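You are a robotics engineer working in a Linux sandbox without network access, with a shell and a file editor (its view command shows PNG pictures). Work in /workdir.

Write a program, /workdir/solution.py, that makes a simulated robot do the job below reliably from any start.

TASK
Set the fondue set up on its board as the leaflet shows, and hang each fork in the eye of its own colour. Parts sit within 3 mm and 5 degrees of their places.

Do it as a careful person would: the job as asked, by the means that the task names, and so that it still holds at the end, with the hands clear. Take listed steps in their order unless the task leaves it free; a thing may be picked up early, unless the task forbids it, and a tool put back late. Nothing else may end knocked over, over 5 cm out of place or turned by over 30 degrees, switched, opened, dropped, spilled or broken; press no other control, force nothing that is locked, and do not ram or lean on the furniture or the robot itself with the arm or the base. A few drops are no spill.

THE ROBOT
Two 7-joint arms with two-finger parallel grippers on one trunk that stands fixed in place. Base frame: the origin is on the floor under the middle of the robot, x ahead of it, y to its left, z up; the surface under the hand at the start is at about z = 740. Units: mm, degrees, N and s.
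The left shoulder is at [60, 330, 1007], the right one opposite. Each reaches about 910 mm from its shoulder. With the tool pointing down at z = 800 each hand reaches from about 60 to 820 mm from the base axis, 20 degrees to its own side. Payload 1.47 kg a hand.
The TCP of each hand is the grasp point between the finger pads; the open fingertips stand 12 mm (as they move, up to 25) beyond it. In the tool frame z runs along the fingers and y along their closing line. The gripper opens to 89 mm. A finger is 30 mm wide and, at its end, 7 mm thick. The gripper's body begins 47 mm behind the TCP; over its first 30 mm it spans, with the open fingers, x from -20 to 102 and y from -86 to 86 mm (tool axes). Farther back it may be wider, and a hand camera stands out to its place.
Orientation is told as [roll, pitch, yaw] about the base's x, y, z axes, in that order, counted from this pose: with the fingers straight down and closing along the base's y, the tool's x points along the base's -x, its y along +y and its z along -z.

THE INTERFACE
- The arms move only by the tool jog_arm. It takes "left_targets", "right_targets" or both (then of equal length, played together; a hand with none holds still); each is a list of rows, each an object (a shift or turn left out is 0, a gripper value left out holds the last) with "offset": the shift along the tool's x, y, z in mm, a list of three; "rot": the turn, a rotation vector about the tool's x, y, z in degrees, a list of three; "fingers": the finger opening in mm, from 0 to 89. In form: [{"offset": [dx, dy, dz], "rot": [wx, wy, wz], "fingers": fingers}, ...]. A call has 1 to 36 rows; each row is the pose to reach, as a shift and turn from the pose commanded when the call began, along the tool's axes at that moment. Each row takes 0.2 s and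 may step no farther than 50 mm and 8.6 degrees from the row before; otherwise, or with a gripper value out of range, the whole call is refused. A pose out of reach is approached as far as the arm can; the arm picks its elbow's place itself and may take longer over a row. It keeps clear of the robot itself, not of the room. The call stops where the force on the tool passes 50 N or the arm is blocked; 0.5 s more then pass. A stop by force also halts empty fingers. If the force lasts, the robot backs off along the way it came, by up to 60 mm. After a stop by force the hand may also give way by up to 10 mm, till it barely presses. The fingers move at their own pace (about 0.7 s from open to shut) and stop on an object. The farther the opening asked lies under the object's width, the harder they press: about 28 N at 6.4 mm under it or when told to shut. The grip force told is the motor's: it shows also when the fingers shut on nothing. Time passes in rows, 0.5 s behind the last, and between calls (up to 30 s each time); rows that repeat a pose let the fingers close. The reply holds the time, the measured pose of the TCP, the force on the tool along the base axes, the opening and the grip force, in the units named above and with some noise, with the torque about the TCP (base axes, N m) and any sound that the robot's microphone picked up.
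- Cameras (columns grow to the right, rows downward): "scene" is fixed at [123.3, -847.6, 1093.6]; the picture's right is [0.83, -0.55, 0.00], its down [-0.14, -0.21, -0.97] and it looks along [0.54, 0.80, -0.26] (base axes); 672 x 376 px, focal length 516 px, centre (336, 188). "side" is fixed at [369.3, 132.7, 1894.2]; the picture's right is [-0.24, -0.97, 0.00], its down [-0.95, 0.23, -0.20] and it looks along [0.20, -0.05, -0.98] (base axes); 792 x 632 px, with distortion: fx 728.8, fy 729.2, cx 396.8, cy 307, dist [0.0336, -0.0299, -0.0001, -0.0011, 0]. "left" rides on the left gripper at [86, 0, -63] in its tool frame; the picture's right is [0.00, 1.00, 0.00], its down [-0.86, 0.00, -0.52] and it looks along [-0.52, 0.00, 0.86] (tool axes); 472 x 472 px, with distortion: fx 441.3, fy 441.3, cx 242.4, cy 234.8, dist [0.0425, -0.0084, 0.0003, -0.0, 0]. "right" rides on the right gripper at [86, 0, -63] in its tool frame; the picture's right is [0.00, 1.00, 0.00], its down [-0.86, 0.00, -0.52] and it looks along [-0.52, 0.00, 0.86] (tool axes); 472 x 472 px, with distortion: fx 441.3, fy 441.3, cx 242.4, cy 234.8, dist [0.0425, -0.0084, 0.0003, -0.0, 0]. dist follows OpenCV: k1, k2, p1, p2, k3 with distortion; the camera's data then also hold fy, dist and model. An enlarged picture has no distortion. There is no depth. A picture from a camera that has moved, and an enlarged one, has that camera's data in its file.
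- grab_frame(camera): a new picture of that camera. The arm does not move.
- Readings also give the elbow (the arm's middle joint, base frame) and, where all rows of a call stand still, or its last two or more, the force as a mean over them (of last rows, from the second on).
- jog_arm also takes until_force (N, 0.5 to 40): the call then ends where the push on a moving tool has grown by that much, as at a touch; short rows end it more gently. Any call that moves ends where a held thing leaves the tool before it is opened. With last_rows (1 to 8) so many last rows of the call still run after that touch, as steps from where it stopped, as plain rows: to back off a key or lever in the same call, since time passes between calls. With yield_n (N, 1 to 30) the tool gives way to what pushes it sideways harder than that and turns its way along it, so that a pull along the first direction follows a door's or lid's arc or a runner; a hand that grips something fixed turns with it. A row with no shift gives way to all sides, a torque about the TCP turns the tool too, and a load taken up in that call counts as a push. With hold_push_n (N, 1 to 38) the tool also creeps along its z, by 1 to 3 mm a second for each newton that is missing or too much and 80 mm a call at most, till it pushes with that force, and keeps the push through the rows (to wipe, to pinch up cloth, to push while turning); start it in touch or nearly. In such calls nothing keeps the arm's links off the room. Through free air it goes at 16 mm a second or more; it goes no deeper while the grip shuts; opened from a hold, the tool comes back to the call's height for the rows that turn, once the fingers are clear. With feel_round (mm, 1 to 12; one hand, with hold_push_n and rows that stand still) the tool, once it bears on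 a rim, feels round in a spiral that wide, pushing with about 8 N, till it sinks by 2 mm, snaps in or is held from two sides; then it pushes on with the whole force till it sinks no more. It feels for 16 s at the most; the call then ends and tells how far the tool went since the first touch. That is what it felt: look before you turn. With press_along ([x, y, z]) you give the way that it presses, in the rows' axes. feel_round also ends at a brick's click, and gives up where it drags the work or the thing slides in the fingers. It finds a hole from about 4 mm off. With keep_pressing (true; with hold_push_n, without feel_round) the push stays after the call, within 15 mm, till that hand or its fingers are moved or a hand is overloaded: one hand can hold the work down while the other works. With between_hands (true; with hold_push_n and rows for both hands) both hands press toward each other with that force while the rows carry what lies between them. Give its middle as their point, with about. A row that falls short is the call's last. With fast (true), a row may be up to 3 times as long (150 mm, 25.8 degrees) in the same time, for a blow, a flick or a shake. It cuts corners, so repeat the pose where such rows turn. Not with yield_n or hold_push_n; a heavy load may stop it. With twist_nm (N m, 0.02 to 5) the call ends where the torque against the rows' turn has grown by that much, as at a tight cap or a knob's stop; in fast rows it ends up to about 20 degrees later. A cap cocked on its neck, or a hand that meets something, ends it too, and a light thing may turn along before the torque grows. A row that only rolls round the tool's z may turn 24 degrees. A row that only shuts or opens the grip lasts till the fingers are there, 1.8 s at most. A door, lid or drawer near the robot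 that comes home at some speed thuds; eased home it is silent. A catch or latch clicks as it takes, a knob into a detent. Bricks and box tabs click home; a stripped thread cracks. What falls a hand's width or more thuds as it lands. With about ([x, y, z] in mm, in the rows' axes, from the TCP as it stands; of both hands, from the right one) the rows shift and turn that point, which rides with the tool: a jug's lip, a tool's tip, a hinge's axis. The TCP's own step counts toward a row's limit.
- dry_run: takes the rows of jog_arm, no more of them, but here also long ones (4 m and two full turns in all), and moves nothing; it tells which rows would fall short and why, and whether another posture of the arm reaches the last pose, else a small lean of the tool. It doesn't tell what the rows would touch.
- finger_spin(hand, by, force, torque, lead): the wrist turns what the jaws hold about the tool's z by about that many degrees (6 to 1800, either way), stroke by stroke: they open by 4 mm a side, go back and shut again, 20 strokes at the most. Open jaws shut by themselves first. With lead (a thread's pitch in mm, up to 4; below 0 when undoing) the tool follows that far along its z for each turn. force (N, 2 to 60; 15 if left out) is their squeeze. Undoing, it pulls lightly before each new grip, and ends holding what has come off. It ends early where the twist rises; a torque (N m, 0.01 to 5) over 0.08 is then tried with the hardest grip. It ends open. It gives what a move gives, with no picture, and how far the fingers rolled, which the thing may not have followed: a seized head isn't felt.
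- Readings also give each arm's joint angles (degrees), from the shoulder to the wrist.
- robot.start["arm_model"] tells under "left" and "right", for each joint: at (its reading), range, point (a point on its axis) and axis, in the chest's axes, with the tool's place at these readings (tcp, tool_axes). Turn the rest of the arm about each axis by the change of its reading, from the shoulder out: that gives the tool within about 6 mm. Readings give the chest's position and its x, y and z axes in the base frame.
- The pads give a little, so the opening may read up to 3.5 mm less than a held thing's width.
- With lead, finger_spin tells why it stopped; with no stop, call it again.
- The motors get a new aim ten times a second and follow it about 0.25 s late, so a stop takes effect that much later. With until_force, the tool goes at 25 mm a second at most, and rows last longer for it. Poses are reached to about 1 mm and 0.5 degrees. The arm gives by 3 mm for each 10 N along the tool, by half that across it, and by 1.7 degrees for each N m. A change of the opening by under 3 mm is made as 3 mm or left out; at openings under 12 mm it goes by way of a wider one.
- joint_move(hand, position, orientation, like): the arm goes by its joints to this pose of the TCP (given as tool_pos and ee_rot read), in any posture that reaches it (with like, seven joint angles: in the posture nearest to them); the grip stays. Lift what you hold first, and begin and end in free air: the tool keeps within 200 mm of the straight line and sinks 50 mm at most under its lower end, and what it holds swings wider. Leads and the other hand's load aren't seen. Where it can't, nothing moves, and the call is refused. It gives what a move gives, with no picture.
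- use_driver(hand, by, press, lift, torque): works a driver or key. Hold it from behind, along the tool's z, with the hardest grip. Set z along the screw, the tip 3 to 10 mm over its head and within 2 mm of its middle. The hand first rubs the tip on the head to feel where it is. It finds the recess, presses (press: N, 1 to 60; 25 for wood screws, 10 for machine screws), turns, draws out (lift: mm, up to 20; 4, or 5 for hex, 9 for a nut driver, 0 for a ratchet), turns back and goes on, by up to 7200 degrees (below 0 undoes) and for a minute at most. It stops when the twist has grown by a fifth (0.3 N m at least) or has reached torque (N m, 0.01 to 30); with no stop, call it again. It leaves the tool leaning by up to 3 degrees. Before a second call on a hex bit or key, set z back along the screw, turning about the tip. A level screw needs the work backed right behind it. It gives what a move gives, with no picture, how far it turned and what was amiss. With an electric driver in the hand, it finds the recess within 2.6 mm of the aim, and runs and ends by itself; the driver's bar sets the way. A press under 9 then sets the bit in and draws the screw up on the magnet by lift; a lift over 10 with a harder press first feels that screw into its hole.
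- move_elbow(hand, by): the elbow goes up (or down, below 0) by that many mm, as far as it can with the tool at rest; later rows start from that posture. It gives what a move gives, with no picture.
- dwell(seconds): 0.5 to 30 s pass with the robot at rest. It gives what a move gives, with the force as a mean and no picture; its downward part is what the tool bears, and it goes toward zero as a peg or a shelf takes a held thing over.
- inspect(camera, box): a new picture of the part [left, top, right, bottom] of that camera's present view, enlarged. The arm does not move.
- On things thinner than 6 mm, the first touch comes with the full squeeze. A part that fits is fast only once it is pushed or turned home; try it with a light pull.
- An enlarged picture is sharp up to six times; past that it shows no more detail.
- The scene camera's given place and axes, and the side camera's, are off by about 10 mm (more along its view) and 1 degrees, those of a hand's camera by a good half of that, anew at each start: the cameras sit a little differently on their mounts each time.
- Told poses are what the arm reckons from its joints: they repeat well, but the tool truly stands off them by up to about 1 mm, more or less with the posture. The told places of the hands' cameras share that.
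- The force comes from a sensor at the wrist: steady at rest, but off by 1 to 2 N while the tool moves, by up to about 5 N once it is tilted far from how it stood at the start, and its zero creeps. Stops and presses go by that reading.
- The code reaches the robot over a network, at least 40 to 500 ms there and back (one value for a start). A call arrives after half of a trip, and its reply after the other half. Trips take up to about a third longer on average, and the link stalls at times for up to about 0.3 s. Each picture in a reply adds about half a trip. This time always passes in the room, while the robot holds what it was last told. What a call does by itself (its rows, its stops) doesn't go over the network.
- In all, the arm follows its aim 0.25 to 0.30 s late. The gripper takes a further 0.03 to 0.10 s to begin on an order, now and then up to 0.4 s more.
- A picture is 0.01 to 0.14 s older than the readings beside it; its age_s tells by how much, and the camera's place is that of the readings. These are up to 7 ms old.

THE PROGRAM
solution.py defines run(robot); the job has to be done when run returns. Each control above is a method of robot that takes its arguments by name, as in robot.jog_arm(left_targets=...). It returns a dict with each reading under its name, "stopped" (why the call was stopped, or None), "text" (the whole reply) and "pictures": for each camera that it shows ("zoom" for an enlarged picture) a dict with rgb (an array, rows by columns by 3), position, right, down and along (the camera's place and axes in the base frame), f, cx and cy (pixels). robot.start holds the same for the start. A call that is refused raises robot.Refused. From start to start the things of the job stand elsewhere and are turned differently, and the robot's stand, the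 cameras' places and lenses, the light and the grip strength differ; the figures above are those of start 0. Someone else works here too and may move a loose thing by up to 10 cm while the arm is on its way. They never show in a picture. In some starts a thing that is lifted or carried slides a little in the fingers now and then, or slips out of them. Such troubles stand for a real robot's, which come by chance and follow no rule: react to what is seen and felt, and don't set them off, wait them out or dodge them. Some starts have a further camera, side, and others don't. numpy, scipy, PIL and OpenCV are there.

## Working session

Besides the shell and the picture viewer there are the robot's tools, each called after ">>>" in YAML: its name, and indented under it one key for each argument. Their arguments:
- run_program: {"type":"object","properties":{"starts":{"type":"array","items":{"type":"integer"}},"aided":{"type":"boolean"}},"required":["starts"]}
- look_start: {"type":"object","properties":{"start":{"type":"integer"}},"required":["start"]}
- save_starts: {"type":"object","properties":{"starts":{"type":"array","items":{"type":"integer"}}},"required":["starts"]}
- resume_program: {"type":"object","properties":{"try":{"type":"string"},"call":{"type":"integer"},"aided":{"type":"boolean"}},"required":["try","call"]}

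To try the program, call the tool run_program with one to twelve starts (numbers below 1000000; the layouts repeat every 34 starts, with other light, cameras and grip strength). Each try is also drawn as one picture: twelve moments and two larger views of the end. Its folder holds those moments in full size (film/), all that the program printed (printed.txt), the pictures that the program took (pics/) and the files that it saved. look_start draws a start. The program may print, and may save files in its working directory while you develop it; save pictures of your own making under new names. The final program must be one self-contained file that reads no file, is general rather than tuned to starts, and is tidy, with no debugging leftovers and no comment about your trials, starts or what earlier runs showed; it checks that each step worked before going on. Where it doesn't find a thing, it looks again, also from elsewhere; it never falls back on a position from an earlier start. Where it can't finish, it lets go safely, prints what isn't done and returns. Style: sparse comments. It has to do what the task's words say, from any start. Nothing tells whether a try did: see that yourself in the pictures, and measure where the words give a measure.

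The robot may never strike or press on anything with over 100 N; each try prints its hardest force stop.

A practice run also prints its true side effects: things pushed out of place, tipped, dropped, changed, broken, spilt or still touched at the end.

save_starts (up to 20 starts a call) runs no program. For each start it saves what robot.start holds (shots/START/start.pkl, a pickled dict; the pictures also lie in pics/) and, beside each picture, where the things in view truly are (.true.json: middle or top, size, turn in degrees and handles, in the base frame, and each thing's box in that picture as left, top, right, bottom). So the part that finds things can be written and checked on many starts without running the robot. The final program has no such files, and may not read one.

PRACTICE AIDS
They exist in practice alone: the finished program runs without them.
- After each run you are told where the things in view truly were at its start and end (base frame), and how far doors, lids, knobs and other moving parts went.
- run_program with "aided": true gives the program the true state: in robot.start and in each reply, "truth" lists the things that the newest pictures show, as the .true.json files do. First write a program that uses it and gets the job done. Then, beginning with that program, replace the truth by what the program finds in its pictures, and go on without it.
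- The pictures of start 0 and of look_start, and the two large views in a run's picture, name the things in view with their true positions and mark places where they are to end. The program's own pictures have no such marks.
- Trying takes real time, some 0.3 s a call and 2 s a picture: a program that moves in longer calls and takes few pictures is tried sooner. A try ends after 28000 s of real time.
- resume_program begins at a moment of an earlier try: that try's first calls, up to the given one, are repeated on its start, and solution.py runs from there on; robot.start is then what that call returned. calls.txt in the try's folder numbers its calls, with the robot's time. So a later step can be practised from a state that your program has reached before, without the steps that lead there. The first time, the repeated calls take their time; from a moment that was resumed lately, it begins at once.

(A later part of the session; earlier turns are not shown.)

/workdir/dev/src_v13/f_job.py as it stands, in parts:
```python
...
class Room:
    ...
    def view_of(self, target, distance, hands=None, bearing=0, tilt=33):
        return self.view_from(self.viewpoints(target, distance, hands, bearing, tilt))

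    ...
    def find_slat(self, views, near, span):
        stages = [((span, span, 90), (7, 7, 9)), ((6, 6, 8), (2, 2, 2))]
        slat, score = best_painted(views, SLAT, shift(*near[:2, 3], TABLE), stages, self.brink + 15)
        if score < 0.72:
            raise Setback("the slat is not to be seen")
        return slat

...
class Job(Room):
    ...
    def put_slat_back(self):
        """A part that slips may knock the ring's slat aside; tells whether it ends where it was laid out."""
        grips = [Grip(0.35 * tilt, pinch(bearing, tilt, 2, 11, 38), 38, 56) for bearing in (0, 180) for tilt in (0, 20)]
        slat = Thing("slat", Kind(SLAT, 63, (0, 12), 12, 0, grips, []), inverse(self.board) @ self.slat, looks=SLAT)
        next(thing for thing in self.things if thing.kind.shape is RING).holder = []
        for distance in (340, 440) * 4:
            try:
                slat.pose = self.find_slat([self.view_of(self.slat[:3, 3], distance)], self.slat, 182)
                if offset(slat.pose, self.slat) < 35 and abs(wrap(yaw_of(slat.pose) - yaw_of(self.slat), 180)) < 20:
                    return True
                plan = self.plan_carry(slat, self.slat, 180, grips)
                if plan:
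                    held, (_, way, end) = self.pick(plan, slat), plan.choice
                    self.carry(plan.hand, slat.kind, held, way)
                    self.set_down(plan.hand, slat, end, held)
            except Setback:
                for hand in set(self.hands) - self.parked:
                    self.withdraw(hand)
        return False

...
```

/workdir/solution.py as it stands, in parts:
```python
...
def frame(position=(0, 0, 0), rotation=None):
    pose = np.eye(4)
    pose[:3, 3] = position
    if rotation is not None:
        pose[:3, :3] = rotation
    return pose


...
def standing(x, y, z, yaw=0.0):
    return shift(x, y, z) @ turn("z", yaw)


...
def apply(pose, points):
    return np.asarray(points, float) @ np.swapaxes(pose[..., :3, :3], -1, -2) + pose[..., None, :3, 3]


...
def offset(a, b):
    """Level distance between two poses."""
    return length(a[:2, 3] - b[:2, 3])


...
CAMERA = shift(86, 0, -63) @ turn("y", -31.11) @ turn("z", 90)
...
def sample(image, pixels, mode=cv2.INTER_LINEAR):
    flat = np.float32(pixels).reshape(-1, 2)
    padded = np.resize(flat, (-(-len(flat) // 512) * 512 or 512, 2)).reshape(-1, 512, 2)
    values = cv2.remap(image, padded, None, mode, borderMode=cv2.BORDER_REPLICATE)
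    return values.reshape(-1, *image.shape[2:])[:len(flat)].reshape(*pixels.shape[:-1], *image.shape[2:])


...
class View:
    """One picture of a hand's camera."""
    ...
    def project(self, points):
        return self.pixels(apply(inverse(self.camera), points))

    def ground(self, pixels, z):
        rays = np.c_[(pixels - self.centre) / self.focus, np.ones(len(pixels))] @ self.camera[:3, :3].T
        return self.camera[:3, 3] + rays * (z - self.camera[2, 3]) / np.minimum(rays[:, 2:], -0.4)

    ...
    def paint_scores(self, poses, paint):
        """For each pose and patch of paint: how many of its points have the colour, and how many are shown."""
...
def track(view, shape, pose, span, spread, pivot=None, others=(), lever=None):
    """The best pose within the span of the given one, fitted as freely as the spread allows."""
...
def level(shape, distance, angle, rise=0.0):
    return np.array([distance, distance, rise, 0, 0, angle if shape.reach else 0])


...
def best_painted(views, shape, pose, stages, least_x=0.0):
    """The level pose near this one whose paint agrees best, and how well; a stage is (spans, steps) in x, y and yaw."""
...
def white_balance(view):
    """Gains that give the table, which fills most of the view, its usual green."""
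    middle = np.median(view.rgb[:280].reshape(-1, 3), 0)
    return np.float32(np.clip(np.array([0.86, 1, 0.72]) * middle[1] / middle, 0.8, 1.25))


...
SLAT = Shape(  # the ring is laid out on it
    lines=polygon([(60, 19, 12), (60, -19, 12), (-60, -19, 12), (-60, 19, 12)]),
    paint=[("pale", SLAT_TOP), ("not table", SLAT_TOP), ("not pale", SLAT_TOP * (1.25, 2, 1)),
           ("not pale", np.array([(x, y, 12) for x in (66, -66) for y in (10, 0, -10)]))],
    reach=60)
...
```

```bash
cd /workdir && sed -n 74,84p src/d_shapes.py; grep -l "SLAT\|slat" dev/*.py | grep -v final | head; cat dev/xbase.py; cat runs/054_start777/pics/543_left.json; for r in runs/05[0-4]*; do grep -H slat $r/printed.txt; done
```

```text
    paint=[("dark", discs(8, 48, count=16)), ("dark", np.vstack([discs(8, 8, count=5, at=at) for at in LUGS])),
           ("not dark", discs(6, 30, 64, count=12))],
    reach=62, period=120, contrast=0.9)
SLAT_TOP = np.vstack([segment((-60, y, 12), (60, y, 12), 12) for y in (13, -13)])
SLAT = Shape(  # the ring is laid out on it
    lines=polygon([(60, 19, 12), (60, -19, 12), (-60, -19, 12), (-60, 19, 12)]),
    paint=[("pale", SLAT_TOP), ("not table", SLAT_TOP), ("not pale", SLAT_TOP * (1.25, 2, 1)),
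           ("not pale", np.array([(x, y, 12) for x in (66, -66) for y in (10, 0, -10)]))],
    reach=60)
HANDLE = np.linspace((10.25, 70, 0, 50.2), (11.55, 124, 0, 56.8), 10)  # (radius, x, y, z) along the pot's handle
POT = Shape(
dev/hook.py
dev/p1.py
dev/solution_025.py
dev/v10.py
dev/v12.py
dev/v8.py
dev/y15.py
dev/z1.py
import numpy as np, cv2, pickle
from scipy.spatial.transform import Rotation as Rot
R0=np.diag([-1.,1,-1])
def ori(az,tilt):
    return Rot.from_euler('ZY',[az,-tilt],degrees=True).as_matrix()@np.diag([1.,-1,-1])
LOG=[]
class H:
    last=None
    def __init__(s,robot,n):
        s.r=robot; s.n=n; H.last=robot.start
        s.az=-180. if n=='left' else 180.; s.tilt=0.
    @property
    def p(s): return np.array(H.last[s.n+'_tool_pos'])
    @property
    def R(s): return Rot.from_euler('xyz',H.last[s.n+'_ee_rot'],degrees=True).as_matrix()@R0
    def plan(s,p,az,tilt,step=40,fingers=None):
        p0=s.p; n=int(max(np.linalg.norm(p-p0)/step,(abs(az-s.az)+abs(tilt-s.tilt))/7.5))+1
        return [(p0+(p-p0)*k/n,ori(s.az+(az-s.az)*k/n,s.tilt+(tilt-s.tilt)*k/n)) for k in range(1,n+1)]
    def rows(s,P,fingers=None):
        p0,R=s.p,s.R
        rows=[dict(offset=(R.T@(q-p0)).tolist(),rot=Rot.from_matrix(R.T@Q).as_rotvec(degrees=True).tolist()) for q,Q in P]
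        if fingers is not None:
            for r in rows: r['fingers']=fingers
        return rows
    def go(s,p,az=None,tilt=None,step=40,fingers=None,**kw):
        p=np.array(p,float); az=s.az if az is None else az; tilt=s.tilt if tilt is None else tilt
        P=s.plan(p,az,tilt,step)
        if not kw: P=P+[P[-1]]*3
        for i in range(0,len(P),20):
            H.last=s.r.jog_arm(**{s.n+'_targets':s.rows(P[i:i+20],fingers)},**kw)
            if H.last['stopped']: print('STOP',H.last['stopped']); break
        s.az,s.tilt=az,tilt
        e=np.linalg.norm(s.p-p); a=np.degrees(Rot.from_matrix(s.R.T@ori(az,tilt)).magnitude())
        if e>1.5 or a>1: print('off',s.n,p,az,tilt,round(e,1),round(a,1),H.last[s.n+'_joint angles'])
        return H.last
    def grip(s,w):
        H.last=s.r.jog_arm(**{s.n+'_targets':[dict(fingers=w)]}); return H.last
    def camto(s,target,dist,az,tilt,**kw):
        R=ori(az,tilt); c=np.array(target,float)-R@np.array([-.517,0,.856])*dist
        return s.go(c-R@np.array([86,0,-63.]),az,tilt,**kw)
    def pic(s,tag,box=None):
        r=s.r.grab_frame(camera=s.n) if box is None else s.r.inspect(camera=s.n,box=box)
        p=r['pictures'][s.n if box is None else 'zoom']
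        LOG.append(dict(tag=tag,hand=s.n,pic=p,read={k:v for k,v in H.last.items() if k not in('pictures','truth','text')},truth=r.get('truth')))
        return p
def dump(): pickle.dump(LOG,open('log.pkl','wb'))
def truth(robot):
    T={}
    for t in robot.start['truth']: T.setdefault(t['name'],[]).append(t)
    return T
{"position": [365.0, 274.3, 1178.0], "right": [-0.1815, -0.9834, -0.0028], "down": [-0.9829, 0.1814, -0.029], "along": [0.0291, -0.0025, -0.9996], "f": 441.3, "cx": 242.4, "cy": 234.8, "fy": 441.3, "dist": [0.0425, -0.0084, 0.0003, -0.0, 0], "model": "radial", "age_s": 0.027}runs/051_start0/printed.txt:[60]   slat [479.2 261.7] -94
runs/051_start0/printed.txt:[408]   slat [478.2 261.7] 86
runs/051_start14/printed.txt:[59]   slat [438.  314.3] -83
runs/051_start14/printed.txt:[411]   slat [438.3 312.3] -85
runs/051_start20/printed.txt:[59]   slat [433.1 305.9] -65
runs/051_start20/printed.txt:[569]   slat [434.9 306.8] -63
runs/051_start29/printed.txt:[60]   slat [423.4 262.3] -92
runs/051_start29/printed.txt:[2279]   slat [542.4 190.3] -90
runs/051_start29/printed.txt:[2282]   slat [544.4 192.3] -90
runs/051_start29/printed.txt:[2285]   slat [542.4 190.3] -90
runs/051_start29/printed.txt:[2288]   slat [544.4 190.3] -90
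runs/051_start29/printed.txt:[2291]   slat [542.4 188.3] -90
runs/051_start29/printed.txt:[2294]   slat [544.4 194.3] -90
runs/051_start29/printed.txt:[2297]   slat [542.4 186.3] -90
runs/051_start29/printed.txt:[2300]   slat [544.4 194.3] -90
runs/051_start29/printed.txt:The ring's slat could not be put back.
runs/051_start6/printed.txt:[59]   slat [478.1 342.2] -87
runs/051_start6/printed.txt:[1452]   slat [478.1 340.2] -86
runs/051_start9/printed.txt:[59]   slat [504.5 242.5] -79
runs/051_start9/printed.txt:[500]   slat [502.5 242.2] -81
runs/052_start0/printed.txt:[60]   slat [478.9 261.3] -94
runs/052_start11/printed.txt:[59]   slat [435.  203.3] -94
runs/052_start17/printed.txt:[60]   slat [400.7 275.4] -90
runs/052_start3/printed.txt:[59]   slat [475.2 215.8] -88
runs/052_start9/printed.txt:[59]   slat [503.2 242.1] -77
runs/054_start777/printed.txt:The ring's slat could not be put back.
```

```bash
cd /workdir && cat dev/z1.py; echo ----; cat dev/y15.py; echo; sed -n 290,575p src/f_job.py
```

```text
from w1 import *
ims=[]
for r in sorted(glob.glob(sys.argv[1])):
    if not os.path.exists(r+'/log.pkl'): continue
    V=[v for v in logged(r,'look stove_ring','examine stove_ring')][:int(sys.argv[2])]
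    brink=float(open(r+'/out.txt').read().split('float64(')[1].split(')')[0])
    for v in V:
        J,T=state(v); P=T['stove_ring'].pose
        if P is None: P=v.l['extra'].get('pose')
        if P is None or P[2,3]>800: continue
        t0=time.time(); S,sc=best_painted([v],SLAT,standing(*P[:2,3],TABLE+12,0),[((90,90,90),(7,7,9)),((6,6,8),(2,2,2))],lambda p:p[p[:,0,3]>brink+15])
        print(r[-11:],v.l['call'],v.tag[:4],'%.2f'%sc,(S-P)[:2,3],'%.0f'%yaw_of(S),'%.1fs'%(time.time()-t0))
        im=(v.rgb[...,::-1]**.8*255).astype(np.uint8).copy(); cv2.polylines(im,[np.int32(v.project(apply(S,[(58,19,0),(58,-19,0),(-58,-19,0),(-58,19,0)])))],True,(255,0,255),1)
        ims.append(label(cv2.resize(im,(300,300),interpolation=cv2.INTER_AREA),'%s %d %.2f'%(r[-2:],v.l['call'],sc)))
mont(ims[:30],6)
----
from vt import *
import glob
for r in sorted(glob.glob('/workdir/runs/02[34]*')):
  V=logged(r,'survey','look stove_ring'); S=[v for v in V if v.tag=='survey']; K=[v for v in V if v.tag!='survey']
  pose=K[0].l['extra']['things']['stove ring'][0]; out=[]
  for views in [S]+[[v] for v in K[:2]]:
    slat, score = best_painted(views, SLAT, np.array([pose @ turn("z", yaw) for yaw in range(0, 180, 3)]))
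    out.append('%.2f %4.0f'%(score,wrap(yaw_of(slat),180)))
  print(r[-11:],pose[:3,3],'ring yaw %.0f'%yaw_of(pose),out)
  if r.endswith('76'):
    v=K[2]; ims=[]
    for v in K[:4]:
        im=(v.rgb[...,::-1]**.8*255).astype(np.uint8).copy(); s=best_painted(S, SLAT, np.array([pose @ turn("z", yaw) for yaw in range(0, 180, 3)]))[0]
        cv2.polylines(im,[v.project(apply(s,[(58,19,0),(58,-19,0),(-58,-19,0),(-58,19,0)])).round().astype(np.int32)],True,(0,0,255),1); ims+=[im]
    cv2.imwrite('m.png',np.vstack([np.hstack(ims),np.hstack([cv2.cvtColor(v.colours['pale'],8) for v in K[:4]])]))

                    tried.append(middle)
                    here = [guess for guess in guesses if length(kind.middle(guess[0]) - middle) <= 30]
                    with suppress(OutOfReach):
                        yield self.examine(thing, here, [view])

    def guesses(self, thing, view, near=None):
        """(pose, looks) of what may be the thing in this picture, the likeliest first."""
        sightings = [(seen.quality + 0.1 * self.borne(thing, seen.pose), seen.pose, looks)
                     for rest, looks in self.rests(thing) for seen in search(view, looks, rest, 2, self.taken(), near)
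                     if seen.edges > 0.37 and self.possible(thing, seen.pose)]
        return [guess for merit, *guess in sorted(sightings, key=lambda entry: -entry[0]) if merit > 0.64]

    def examine(self, thing, guesses, earlier=()):
        """Looks from two sides at guesses (pose, looks) for one spot; gives a finding if the thing may be there."""
        pose, looks = guesses[0]
        kind, board = thing.kind, self.board
        target, distance = kind.middle(pose), 230 + 0.5 * kind.sweep
        first = self.view_of(target, distance, None, -45, 58)
        views = [*earlier, first, self.view_of(target, distance, [first.hand], 45, 58)]
        if offset(pose, board @ thing.place) < 40:
            board = self.measure_board(views[-1], [(looks, pose)])
            others = [(looks, pose)] + self.placed(board)
            board = at_height(refine(views[-2:], BOARD, board, (3, 3, 3, 0, 0, 0.5), frame(target), others), TABLE)
        others, bare = [(self.scene(), board)], kind.shape.bare
        free = locate(views, looks, pose, kind.centre, 35 if earlier else 6, others)
        if earlier and not kind.rod:
            guesses = guesses + [guess for view in views[1:] for guess in self.guesses(thing, view, target)[:2]]
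        roughs = [free] + [guess[0] for guess in guesses]
        fits = [(1 if self.borne(thing, fit) else 0.85, fit, own)
                for fit, own in self.at_rest(views, thing, roughs, others)]
        if self.borne(thing, free) and not any(alike(fit[1], free, kind.centre, 6, 2.5) for fit in fits):
            fits.append((0.8 if kind.rod else 0.9, free, replace(looks.bare, contrast=1)))
        fits = [(weight * sum(view.evidence(bare, fit, others) for view in views),
                 agreement(views, own if own.contrast < 1 else own.bare, fit, others), own)
                for weight, fit, own in fits if self.possible(thing, fit)]
        fits = [fit for fit in fits if fit[1].edges > 0.8 * kind.sure and fit[1].quality > 0.6]
        if not fits:
            return None
        _, seen, looks = max(fits, key=lambda fit: fit[0])
        return Finding(replace(seen, pose=self.oriented(views, kind, kind.unrolled(seen.pose))), looks, board, views)

    def at_rest(self, views, thing, roughs, others):
        """(pose, looks) for each usual way of lying that looks like one of the rough poses."""
        kind, place, tried = thing.kind, self.board @ thing.place, []
        for rough, (rest, looks) in itertools.product(roughs, self.rests(thing)):
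            centre, height = (rough @ shift(z=kind.centre))[None, :3, 3], (rest @ shift(z=kind.centre))[2, 3]
            at = views[0].ground(views[0].project(centre), height)[0]
            pose = standing(*at[:2], 0, yaw_of(kind.unrolled(rough))) @ rest
            sunk = offset(pose, place) < 10 and 1 < place[2, 3] - pose[2, 3] < 10
            known = any(own is looks and max(apart(other, pose)) < 2 for other, own in tried)
            if alike(pose, rough, kind.centre, 25, 12) and not sunk and not known:
                tried.append((pose, looks))
                pose = track(views[-1], looks, pose, level(looks, 4, 2), level(looks, 2, 2), others=others).pose
                yield refine(views, looks, pose, level(looks, 2, 2), frame(kind.middle(pose)), others), looks

    def borne(self, thing, pose):
        """Whether the thing could rest so: not in the table, and not in the air."""
        kind = thing.kind
        axis, girth = kind.axis(pose, 12), (2 if kind.hangs else kind.radius) * np.sin(np.radians(lean_of(pose)))
        heights = axis[:, 2] - girth - TABLE
        propped = room_gaps(axis, kind.radius, self.obstacles(but=thing)).min() < 8
        return heights.min() > -4 - girth / 2 and (propped or (heights.max() < 12 if kind.rod else heights.min() < 5))

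    def possible(self, thing, pose):
        """Whether the pose is over the table, and not that of another thing, a fixture or a picture on the leaflet."""
        kind, (board, tree, leaflet, *others) = thing.kind, self.fixtures()
        middle, axis = kind.middle(pose), kind.axis(pose, 12)
        steep_fork = kind.hangs and abs(lean_of(pose) - 90) > 30  # the leaflet's margin looks like one
        others += grown([leaflet], 20 * steep_fork)
        loose = [other for other in self.things if other is not thing and other.sits is None and other.pose is not None]
        others += [prism for other in loose for prism in other.kind.prisms(other.pose)]
        if (middle[0] < self.brink - 25 or room_gaps(axis + (0, 0, 5), 0, [board]).min() <= 0
                or room_gaps(middle[None], min(9, kind.radius - 6), others)[0] <= 0
                or (not kind.rod and room_gaps(middle[None] * (1, 1, 0), 5, [tree])[0] <= 0)):
            return False
        twins = [self.pose_of(other) for other in self.things if other.kind is kind and other is not thing]
        return all(twin is None or length(kind.middle(twin) - middle) > (10 if lies(pose) else 24) for twin in twins)

    def confirm(self, view, thing, span):
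        """Measures a loose thing anew."""
        looks, others = thing.looks, [(self.scene(), self.board)]
        seen = track(view, looks, thing.pose, level(looks, span, span / 2), level(looks, 3, 2), others=others)
        needed = min(0.4, 1.32 - seen.paint) if seen.paint > 0.5 else 1 if thing.kind.hangs else 0.7
        if seen.edges < needed or self.oriented([view], thing.kind, seen.pose, 0.15) is not seen.pose:
            raise Setback("it is not as it was")
        thing.pose = seen.pose

    def verify(self, view, thing, pose):
        """Whether one picture leaves no doubt that the thing sits in its place, near this pose."""
        looks = thing.kind.shape.bare
        board = self.weighed(self.measure_board(view, [(looks, pose)]), thing.kind)
        others = [(self.scene(), board)]
        seen = track(view, looks, pose, level(looks, 3, 4), level(looks, 2, 2), others=others)
        free = track(view, looks, seen.pose, (8, 8, 6, 0, 0, 0), (4, 4, 4, 5, 5, 3), others=others)
        return seen.edges > max(0.5, free.edges - 0.06) and seen.paint > 0.45 and thing.settle(seen.pose, board)


def alike(a, b, centre, distance, angle):
    """Whether two poses have nearly the same axis, and the same point at this height on it."""
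    relative = inverse(a @ shift(z=centre)) @ b @ shift(z=centre)
    return length(relative[:3, 3]) < distance and lean_of(relative) < angle


def swung(view, kind, pose, merit):
    """The best fit of a held rod that has swung between the pads; the pose has its upper end about right."""
    end = frame(kind.axis(pose, 2)[1], view.tool[:3, :3])
    poses = swings(end, pose, np.outer(np.arange(-18, 18, 0.5), (0, 0, 0, 0, 1, 0)))
    return refine([view], kind.shape, max(poses, key=merit), (3, 1, 3, 0.4, 2, 0.4), end)


def trails(view, kind, held):
    """Whether a thing that is held by its rim has tipped so far that it touches down."""
    pads = view.tool @ shift(z=12) @ turn("y", np.degrees(np.arctan2(held[0, 2], held[2, 2])))
    pose = track(view, kind.shape.bare, view.tool @ held, (0, 0, 0, 44, 12, 6), (3, 3, 3, 3, 3, 3), pads, lever=50).pose
    return lean_of(pose) > 14 and pose[2, 3] - kind.depth(pose) < TABLE + 18


def likeness(a, b):
    """From 1 for two poses of the tool that put the fingers in the same places, down to 0."""
    tips = (apply(a, [(0, 0, 22)]) - apply(b, [(0, 0, 22)]))[0] * (1, 1, 4)
    return ramp(length(tips) + 40 * length(np.cross(a[:3, 1], b[:3, 1])) + 15 * length(a[:3, 2] - b[:3, 2]), 40, 0)


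def carry_way(start, goal, radius, obstacles, hazard):
    """Points for the underside of a load. They keep it low and over bare table, where a fall does little harm."""
    t, aside = np.linspace(0, 1, 9)[:, None], unit(np.cross(goal - start, (0, 0, 1)))
    ways = np.array([start + (goal - start) * t + aside * 3 * t * (1 - t) * (a + (b - a) * t)
                     for a, b in itertools.product(range(-300, 301, 60), repeat=2)]) * (1, 1, 0)
    steps, levels = np.diff(ways, axis=1), TABLE + np.arange(45, 330, 10)
    ground = ways[:, :-1, None] + steps[:, :, None] * np.linspace(0, 1, 4)[:, None]
    points = ground[..., None, :] + np.outer(levels, (0, 0, 1))
    clear = (room_gaps(points, 22, grown(obstacles, radius)) > 0) & (room_gaps(points + (0, 0, 150), 95, obstacles) > 0)
    heights = levels[(~clear[..., :-1]).sum(-1).max(-1)]
    risks = 60 * (room_gaps(ground, radius, obstacles) < 10) + hazard(ground)
    best = (length(steps) * (heights - TABLE + 30 + risks.mean(-1))).sum(1).argmin()
    ways[best, :, 2] = np.maximum(np.r_[start[2], heights[best]], np.r_[heights[best], goal[2]])
    return ways[best]


class Job(Room):
    """Puts the things in their places."""

    def pick_keys(self, thing, grip):
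        tool = thing.pose @ grip.pose
        return [thing.kind.viewpoint(thing.pose, tool), tool @ shift(z=-LOOK_BACK), tool]

    def leave_keys(self, thing, goal, tool):
        return [tool, tool @ shift(z=-45), thing.kind.viewpoint(goal, tool)]

    def usable(self, thing, grips):
        """(cost, hand, grip) for the grips that keep the fingers off the table; what has failed costs more."""
        def dread(hand, tool):
            return sum(5 * (other is hand) + 20 * likeness(tool, failed) for other, failed in thing.misses)

        return [(grip.cost + 3 * (hand in self.parked) + dread(hand, thing.pose @ grip.pose), hand, grip)
                for hand in self.hands for grip in grips if grip.clears(thing.pose)]

    def liftable(self, thing, grips):
        options = [(cost, hand, None, [*self.pick_keys(thing, grip), shift(z=50) @ thing.pose @ grip.pose])
                   for cost, hand, grip in self.usable(thing, grips)]
        return choose(options, [2, 3, 2], grips[0].opening, self.obstacles(but=thing)) is not None

    def hazard(self, ground):
        """How hard it would be to get back a thing that fell at these points."""
        racked = [prism for thing in self.things if thing.kind.hangs and thing.pose is not None
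                  for prism in thing.holder + thing.kind.prisms(thing.pose)]
        far = np.min([length(ground[..., :2] - hand.shoulder[:2]) for hand in self.hands], 0)
        from_tree = length(ground[..., :2] - self.board[:2, 3])
        return (200 * ramp(ground[..., 0], self.brink + 150, self.brink + 40) + 100 * ramp(far, 620, 780)
                + 100 * ramp(room_gaps(ground, 0, racked), 45, 20) + 300 * ramp(from_tree, 80, 55))

    def plan_direct(self, thing):
        if not lies(thing.pose):
            return self.plan_carry(thing, self.board @ thing.place, thing.kind.period, thing.kind.grips)
        return self.plan_lift(thing) if thing.kind.rod else None

    def plan_carry(self, thing, goal, period, grips):
        """One of the grips, and a way to the goal; this may be turned about the vertical by whole periods."""
        kind, start, obstacles, options = thing.kind, thing.pose, self.obstacles(but=thing), []
        attitudes = between(start, turn("z", yaw_of(start) - yaw_of(goal)) @ goal, np.minimum(np.arange(9) / 4, 1))
        hang, sweep = max(map(kind.depth, attitudes)), max(kind.sweep, lies(start) * np.abs(kind.extent).max())
        ends = start[:3, 3] + (0, 0, 50 - hang), goal[:3, 3] + (0, 0, min(kind.engage, 25) + 35 - hang)
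        points = carry_way(*ends, sweep, obstacles, self.hazard)

        @cache
        def way(spin, lift):
            return np.array([frame(point + (0, 0, hang + lift), (turn("z", spin * i / 8) @ attitude)[:3, :3])
                             for i, (point, attitude) in enumerate(zip(points, attitudes))])

        for cost, hand, grip in self.usable(thing, grips):
            tool, natural = start @ grip.pose, hand.bearing(goal) - hand.bearing(start)
            swing = abs(wrap(yaw_of(tool) + 180 - hand.bearing(tool)))
            if (swing > 100 and lean_of(tool) < 165 and lean_of(start) < 5) or not grip.clears(goal):
                continue
            first, pick = wrap(yaw_of(goal) - yaw_of(start), period) if period else natural, self.pick_keys(thing, grip)
            for spin in [first + n * (period or 30) for n in range(-2, 3) if abs(first + n * period) < 280]:
                end = at_height(way(spin, 0)[-1], goal[2, 3])
                leave, bother = self.leave_keys(thing, end, end @ grip.pose), 0.04 * swing + 0.03 * abs(spin - natural)
                options += [(cost + bother + 0.3 * lift, hand, (grip, way(spin, lift), end),
                             [*pick, *way(spin, lift) @ grip.pose, *leave]) for lift in (0, 80)]
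        return choose(options, [2, 3, 2] + [2] * 8 + [2, 2, 2], grips[0].opening, obstacles)

    def plan_lift(self, thing):
        """A grip on a lying rod, for a hand that can also stand it in its place."""
        grips, options = thing.kind.rod.end_grips, []
        for (cost, hand, grip), outwards in itertools.product(self.usable(thing, grips), (0, -70, 90)):
            raised = shift(*spot(hand.bearing(thing.pose), outwards), 170) @ thing.pose
            way = [shift(z=50) @ thing.pose, raised]
            keys = self.pick_keys(thing, grip) + [pose @ grip.pose for pose in way]
            risk = max(0, self.brink + 90 - raised[0, 3]) / 5 + abs(outwards) / 40
            options.append((cost + risk, hand, (grip, way, None), keys))
        while options:
            plan = choose(options, [2, 3, 2, 4], grips[0].opening, self.obstacles(but=thing))
            if plan is None or self.plan_stand(plan.hand, thing, plan.choice[0]):
                return plan
            options = [option for option in options if option[1] is not plan.hand]
        return None

    def plan_stand(self, hand, thing, grip):
        """A side from which to bring the thing, upright, over its place."""
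        place, obstacles, options = self.board @ thing.place, self.obstacles(but=thing), []
        for swing in range(-105, 106, 15):
            goal = standing(*place[:3, 3], hand.bearing(place) + swing + 180)
            above = shift(z=thing.kind.engage + 10) @ goal
            before = above @ shift(120, 0, 30)
            tips = segment(*[apply(pose, [(0, 0, thing.kind.extent[0])])[0] for pose in (before, above)], 20)
            if room_gaps(tips, 0, obstacles).min() > 8:
                keys = [before @ grip.pose, above @ grip.pose] + self.leave_keys(thing, goal, goal @ grip.pose)
                options.append((0.1 * abs(swing), hand, None, keys))
        return choose(options, [3, 5, 2, 2], grip.opening, obstacles)

    def free_spots(self, thing, lean, near):
        """Some poses on the table, with this lean, that are clear of everything; the handiest come first."""
        kind, obstacles, spots, chosen = thing.kind, self.obstacles(but=thing), [], []
        for x, y in itertools.product(range(400, 700, 30), range(-540, 541, 30)):
            goal = shift(x, y, TABLE + kind.depth(turn("y", lean))) @ turn("y", -lean)
            free = room_gaps(kind.axis(goal, 8) * (1, 1, 0), kind.sweep, obstacles).min()
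            if free > 22 and x > self.brink + 100:
                spots.append((np.hypot(x - 530, abs(y) - 330) + 0.3 * offset(goal, near) - 9 * min(free, 40), goal))
        for _, goal in sorted(spots, key=lambda entry: entry[0]):
            if all(offset(goal, other) > 80 for other in chosen):
                chosen.append(goal)
        return chosen

    def plan_stopover(self, thing):
        """A way to a spot from which the thing can go on. A tipped part is righted as far as a hand can turn it."""
        kind, start, lean = thing.kind, thing.pose, lean_of(thing.pose)
        families, stages = [kind.grips], [(0, 0, 0)]
        if kind.rod and (kind.hangs or lean > 8):
            families = kind.lying_grips
            stages = [(90, 360, roll) for roll in ((0, 45, -45, 90, -90) if lean < 70 else (0,))]
        elif lies(start):
            families = kind.lying_grips
            stages = [(to, 90, 0) for to in (0, 20, 40, 90) if 45 < lean - to < 112] + [(lean, 360, 0)]
        for to, period, roll in stages:
            thing.pose = start @ turn("z", roll)
            handy = [grips for grips in families if self.liftable(thing, grips)]
            for goal in self.free_spots(thing, to, start):
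                plans = [self.plan_carry(thing, goal, period, grips) for grips in handy]
                plan = max(filter(None, plans), key=lambda plan: plan.score, default=None)
                if plan and ((to and not kind.rod) or self.plan_direct(replace(thing, pose=plan.choice[2], misses=[]))):
                    return plan
        thing.pose = start
        return None

    def plan_rescue(self, thing):
        """Any way of getting a lying thing out of a corner and onto open table."""
        kind, pose = thing.kind, thing.pose
        handy = (grips for grips in [*kind.lying_grips, *kind.rough_grips(pose)] if self.liftable(thing, grips))
        goals = self.free_spots(thing, lean_of(pose), pose)
        return next(filter(None, (self.plan_carry(thing, goal, 0, grips) for grips in handy for goal in goals)), None)

    def pick(self, plan, thing):
        """Takes the thing; gives its pose in the tool's frame."""
        hand, grip, planned = plan.hand, plan.choice[0], thing.pose
        self.go(plan)
        hand.width = grip.width
        hand.fingers(grip.opening)
        for step, span in enumerate((12, 5)):
            hand.move(self.pick_keys(thing, grip)[step])
            self.confirm(hand.look(), thing, span)
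        if offset(thing.pose, planned) > 9:
            raise Setback("it has been moved")
        tool = thing.pose @ grip.pose
        hand.move(tool @ shift(z=-42))
        if hand.feel(tool, 5, 4) and apart(hand.pose, tool)[0] > 6:
```

```bash
cd /workdir && cat > dev/slat1.py <<'EOF'
import sys, glob, json, importlib.util, types
import numpy as np, cv2
from PIL import Image
spec=importlib.util.spec_from_file_location('sol',sys.argv[1]); S=importlib.util.module_from_spec(spec); sys.modules['sol']=S; spec.loader.exec_module(S)
def load(p,balance=np.ones(3,np.float32)):
    pic=json.load(open(p[:-4]+'.json')); pic['rgb']=np.array(Image.open(p).convert('RGB'))
    R=np.transpose([pic[k] for k in('right','down','along')])@S.CAMERA[:3,:3].T
    h=types.SimpleNamespace(gap=89,pose=S.frame(np.array(pic['position'])-R@S.CAMERA[:3,3],R),mount=np.eye(4),balance=balance)
    return S.View(pic,h)
ims=[]
for r in sorted(sum([glob.glob(a) for a in sys.argv[2:]],[])):
    if not any('dwell' in l for l in open(r+'/calls.txt')): continue
    P=[p for p in sorted(glob.glob(r+'/pics/*.png'),key=lambda p:int(p.split('/')[-1].split('_')[0])) if not p.split('/')[-1].startswith('000')]
    p=P[-1]; name=p.split('_')[-1][:-4]
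    if name not in('left','right'): continue
    bal=np.median([S.white_balance(load(q)) for q in P[:8] if name in q.split('/')[-1]],0)
    v=load(p,bal); near=S.frame(v.ground(np.array([[242,235-44.]]),S.TABLE)[0])
    slat,score=S.best_painted([v],S.SLAT,near,[((182,182,90),(7,7,9)),((6,6,8),(2,2,2))],330)
    hits,counts=v.paint_scores(slat[None],S.SLAT.paint)
    seen=S.track(v,S.SLAT,slat,S.level(S.SLAT,6,6),S.level(S.SLAT,3,3,3))
    rgb=cv2.GaussianBlur(v.rgb,(0,0),1)*bal; hsv=cv2.cvtColor(rgb.astype(np.float32),cv2.COLOR_RGB2HSV)
    c=np.median(S.sample(hsv,v.project(S.apply(near,[(x,y,12) for x in(-8,0,8) for y in(-8,0,8)]))),0)
    print(r[-12:],'%.2f'%score,np.round(hits.ravel(),2),'off %.0f'%S.offset(slat,near),'edges %.2f'%seen.edges,'hsv',np.round(c,2),'bal',np.round(bal,2))
EOF
python dev/slat1.py solution.py 'runs/04[6-9]*' 'runs/05[034]*' 2>&1 | tail -50
```

```text
046_start532 0.98 [1.   0.91 1.   1.  ] off 4 edges 0.73 hsv [55.3   0.42  0.51] bal [0.87 1.   0.98]
046_start638 0.93 [0.93 0.77 1.   1.  ] off 2 edges 0.84 hsv [60.66  0.37  0.62] bal [0.87 1.   1.08]
047_start640 0.96 [1.   0.87 0.98 1.  ] off 6 edges 0.70 hsv [59.    0.39  0.56] bal [0.83 1.   1.01]
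047_start641 1.00 [1. 1. 1. 1.] off 9 edges 0.65 hsv [51.31  0.43  0.67] bal [0.93 1.   0.97]
047_start642 1.00 [1. 1. 1. 1.] off 10 edges 0.93 hsv [52.17  0.44  0.62] bal [0.83 1.   0.99]
048_start645 1.00 [1.   0.99 1.   1.  ] off 5 edges 0.80 hsv [50.78  0.44  0.61] bal [0.91 1.   0.99]
048_start749 1.00 [0.99 0.99 1.   1.  ] off 6 edges 0.78 hsv [47.84  0.46  0.56] bal [0.85 1.   0.95]
048_start751 0.97 [1.   0.87 1.   1.  ] off 7 edges 0.84 hsv [58.65  0.37  0.75] bal [0.88 1.   1.02]
049_start757 0.93 [0.79 0.94 1.   1.  ] off 3 edges 0.60 hsv [55.89  0.38  0.69] bal [0.9  1.   0.94]
049_start758 1.00 [1.   0.99 1.   1.  ] off 3 edges 0.74 hsv [52.79  0.42  0.68] bal [0.85 1.   1.05]
053_start765 1.00 [1. 1. 1. 1.] off 15 edges 0.87 hsv [46.99  0.45  0.67] bal [0.89 1.   0.98]
053_start767 0.99 [1.   0.95 1.   1.  ] off 1 edges 0.82 hsv [55.17  0.39  0.67] bal [0.84 1.   1.05]
054_start771 1.00 [1. 1. 1. 1.] off 7 edges 0.86 hsv [50.8   0.43  0.58] bal [0.87 1.   1.03]
054_start772 1.00 [1. 1. 1. 1.] off 4 edges 0.81 hsv [45.37  0.45  0.51] bal [0.92 1.   0.97]
054_start773 1.00 [1. 1. 1. 1.] off 4 edges 0.78 hsv [51.77  0.44  0.57] bal [0.83 1.   1.07]
054_start776 1.00 [1. 1. 1. 1.] off 1 edges 0.91 hsv [48.12  0.47  0.52] bal [0.88 1.   0.94]
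054_start777 0.86 [0.46 1.   1.   1.  ] off 144 edges 0.54 hsv [69.24  0.36  0.74] bal [0.81 1.   0.99]
054_start778 1.00 [1. 1. 1. 1.] off 7 edges 0.87 hsv [53.74  0.42  0.6 ] bal [0.85 1.   0.99]
054_start779 1.00 [1. 1. 1. 1.] off 7 edges 0.83 hsv [50.71  0.42  0.61] bal [0.86 1.   1.09]
```

```bash
cd /workdir && cat > dev/slat2.py <<'EOF'
exec(open('/workdir/dev/slat1.py').read().split('ims=[]')[0])
for r in sorted(sum([glob.glob(a) for a in sys.argv[2:]],[])):
    if not any('dwell' in l for l in open(r+'/calls.txt')): continue
    P=[p for p in sorted(glob.glob(r+'/pics/*.png'),key=lambda p:int(p.split('/')[-1].split('_')[0])) if not p.split('/')[-1].startswith('000')]
    p=P[-1] if not r.endswith('777') else P[-2]; name=p.split('_')[-1][:-4]
    if name not in('left','right'): continue
    bal=np.median([S.white_balance(load(q)) for q in P[:8] if name in q.split('/')[-1]],0)
    v=load(p,bal); near=S.frame(v.ground(np.array([[242,235-44.]]),S.TABLE)[0])
    slat,score=S.best_painted([v],S.SLAT,near,[((21,21,90),(7,7,9)),((6,6,8),(2,2,2))],330)
    f=lambda pose:S.track(v,S.SLAT,pose,S.level(S.SLAT,12,8),S.level(S.SLAT,3,3)).edges
    here=[f(slat@S.standing(x,y,0,a)) for x,y,a in((0,0,0),(6,4,4),(-6,-4,-4))]
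    away=[f(slat@S.standing(x,y,0,a)) for x,y,a in((50,0,0),(-50,0,0),(0,50,0),(0,-50,0),(0,0,30),(0,0,-30),(35,35,0),(-35,35,10),(100,0,0))]
    print(r[-12:],'%.2f'%score,'here',np.round(here,2),'away',np.round(away,2))
EOF
python dev/slat2.py solution.py 'runs/04[6-9]*' 'runs/05[034]*' 2>&1 | tail -50
```

```text
046_start532 0.98 here [0.72 0.82 0.81] away [0.41 0.35 0.28 0.33 0.1  0.13 0.27 0.21 0.16]
046_start638 0.93 here [0.84 0.84 0.84] away [0.43 0.43 0.32 0.31 0.12 0.15 0.25 0.24 0.17]
047_start640 0.96 here [0.71 0.63 0.62] away [0.33 0.24 0.29 0.33 0.09 0.13 0.27 0.22 0.12]
047_start641 1.00 here [0.59 0.59 0.67] away [0.28 0.27 0.37 0.33 0.15 0.09 0.25 0.24 0.12]
047_start642 1.00 here [0.93 0.92 0.92] away [0.44 0.38 0.36 0.34 0.13 0.14 0.26 0.22 0.17]
048_start645 1.00 here [0.81 0.8  0.82] away [0.41 0.41 0.29 0.32 0.13 0.16 0.26 0.21 0.14]
048_start749 1.00 here [0.76 0.76 0.75] away [0.4  0.39 0.32 0.31 0.14 0.12 0.23 0.2  0.14]
048_start751 0.97 here [0.84 0.84 0.84] away [0.43 0.42 0.3  0.32 0.15 0.16 0.24 0.24 0.16]
049_start757 0.93 here [0.58 0.57 0.61] away [0.29 0.29 0.26 0.24 0.15 0.11 0.25 0.25 0.12]
049_start758 1.00 here [0.74 0.76 0.77] away [0.33 0.3  0.35 0.33 0.14 0.13 0.25 0.22 0.14]
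053_start765 1.00 here [0.7  0.81 0.81] away [0.36 0.33 0.38 0.34 0.14 0.1  0.25 0.24 0.11]
053_start767 0.99 here [0.82 0.8  0.8 ] away [0.43 0.43 0.29 0.32 0.14 0.15 0.24 0.24 0.16]
054_start771 1.00 here [0.88 0.75 0.87] away [0.4  0.36 0.37 0.31 0.1  0.16 0.27 0.24 0.16]
054_start772 1.00 here [0.81 0.81 0.81] away [0.43 0.42 0.34 0.34 0.14 0.13 0.26 0.25 0.16]
054_start773 1.00 here [0.78 0.77 0.78] away [0.41 0.4  0.29 0.31 0.12 0.12 0.23 0.22 0.13]
054_start776 1.00 here [0.91 0.9  0.9 ] away [0.44 0.4  0.33 0.29 0.12 0.13 0.27 0.22 0.17]
054_start777 0.68 here [0.91 0.76 0.8 ] away [0.4  0.42 0.32 0.34 0.14 0.13 0.25 0.24 0.16]
054_start778 1.00 here [0.86 0.88 0.87] away [0.43 0.44 0.31 0.33 0.14 0.11 0.25 0.25 0.18]
054_start779 1.00 here [0.82 0.82 0.81] away [0.41 0.4  0.35 0.31 0.09 0.18 0.27 0.2  0.16]
```

```bash
cd /workdir && python - <<'EOF'
p='src/f_job.py'; s=open(p).read()
old='''        for distance in (340, 440) * 4:
            try:
                slat.pose = self.find_slat([self.view_of(self.slat[:3, 3], distance)], self.slat, 182)
'''
new='''        for distance, bearing, tilt in ((340, 0, 33), (440, 0, 33), (340, 45, 58), (440, -45, 58)) * 2:
            try:
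                view = self.view_of(self.slat[:3, 3], distance, None, bearing, tilt)
                if track(view, SLAT, self.slat, level(SLAT, 12, 8), level(SLAT, 3, 3)).edges > 0.55:
                    return True
                slat.pose = self.find_slat([view], self.slat, 182)
'''
assert s.count(old)==1
open(p,'w').write(s.replace(old,new))
EOF
./build.sh && awk 'length>120' src/*.py; diff solution.py dev/final_v13.py; python -m py_compile solution.py && cp solution.py dev/final_v14.py && cp -r src dev/src_v14
```

```text
2173c2173
<         for distance, bearing, tilt in ((340, 0, 33), (440, 0, 33), (340, 45, 58), (440, -45, 58)) * 2:
---
>         for distance in (340, 440) * 4:
2175,2178c2175
<                 view = self.view_of(self.slat[:3, 3], distance, None, bearing, tilt)
<                 if track(view, SLAT, self.slat, level(SLAT, 12, 8), level(SLAT, 3, 3)).edges > 0.55:
<                     return True
<                 slat.pose = self.find_slat([view], self.slat, 182)
---
>                 slat.pose = self.find_slat([self.view_of(self.slat[:3, 3], distance)], self.slat, 182)
```

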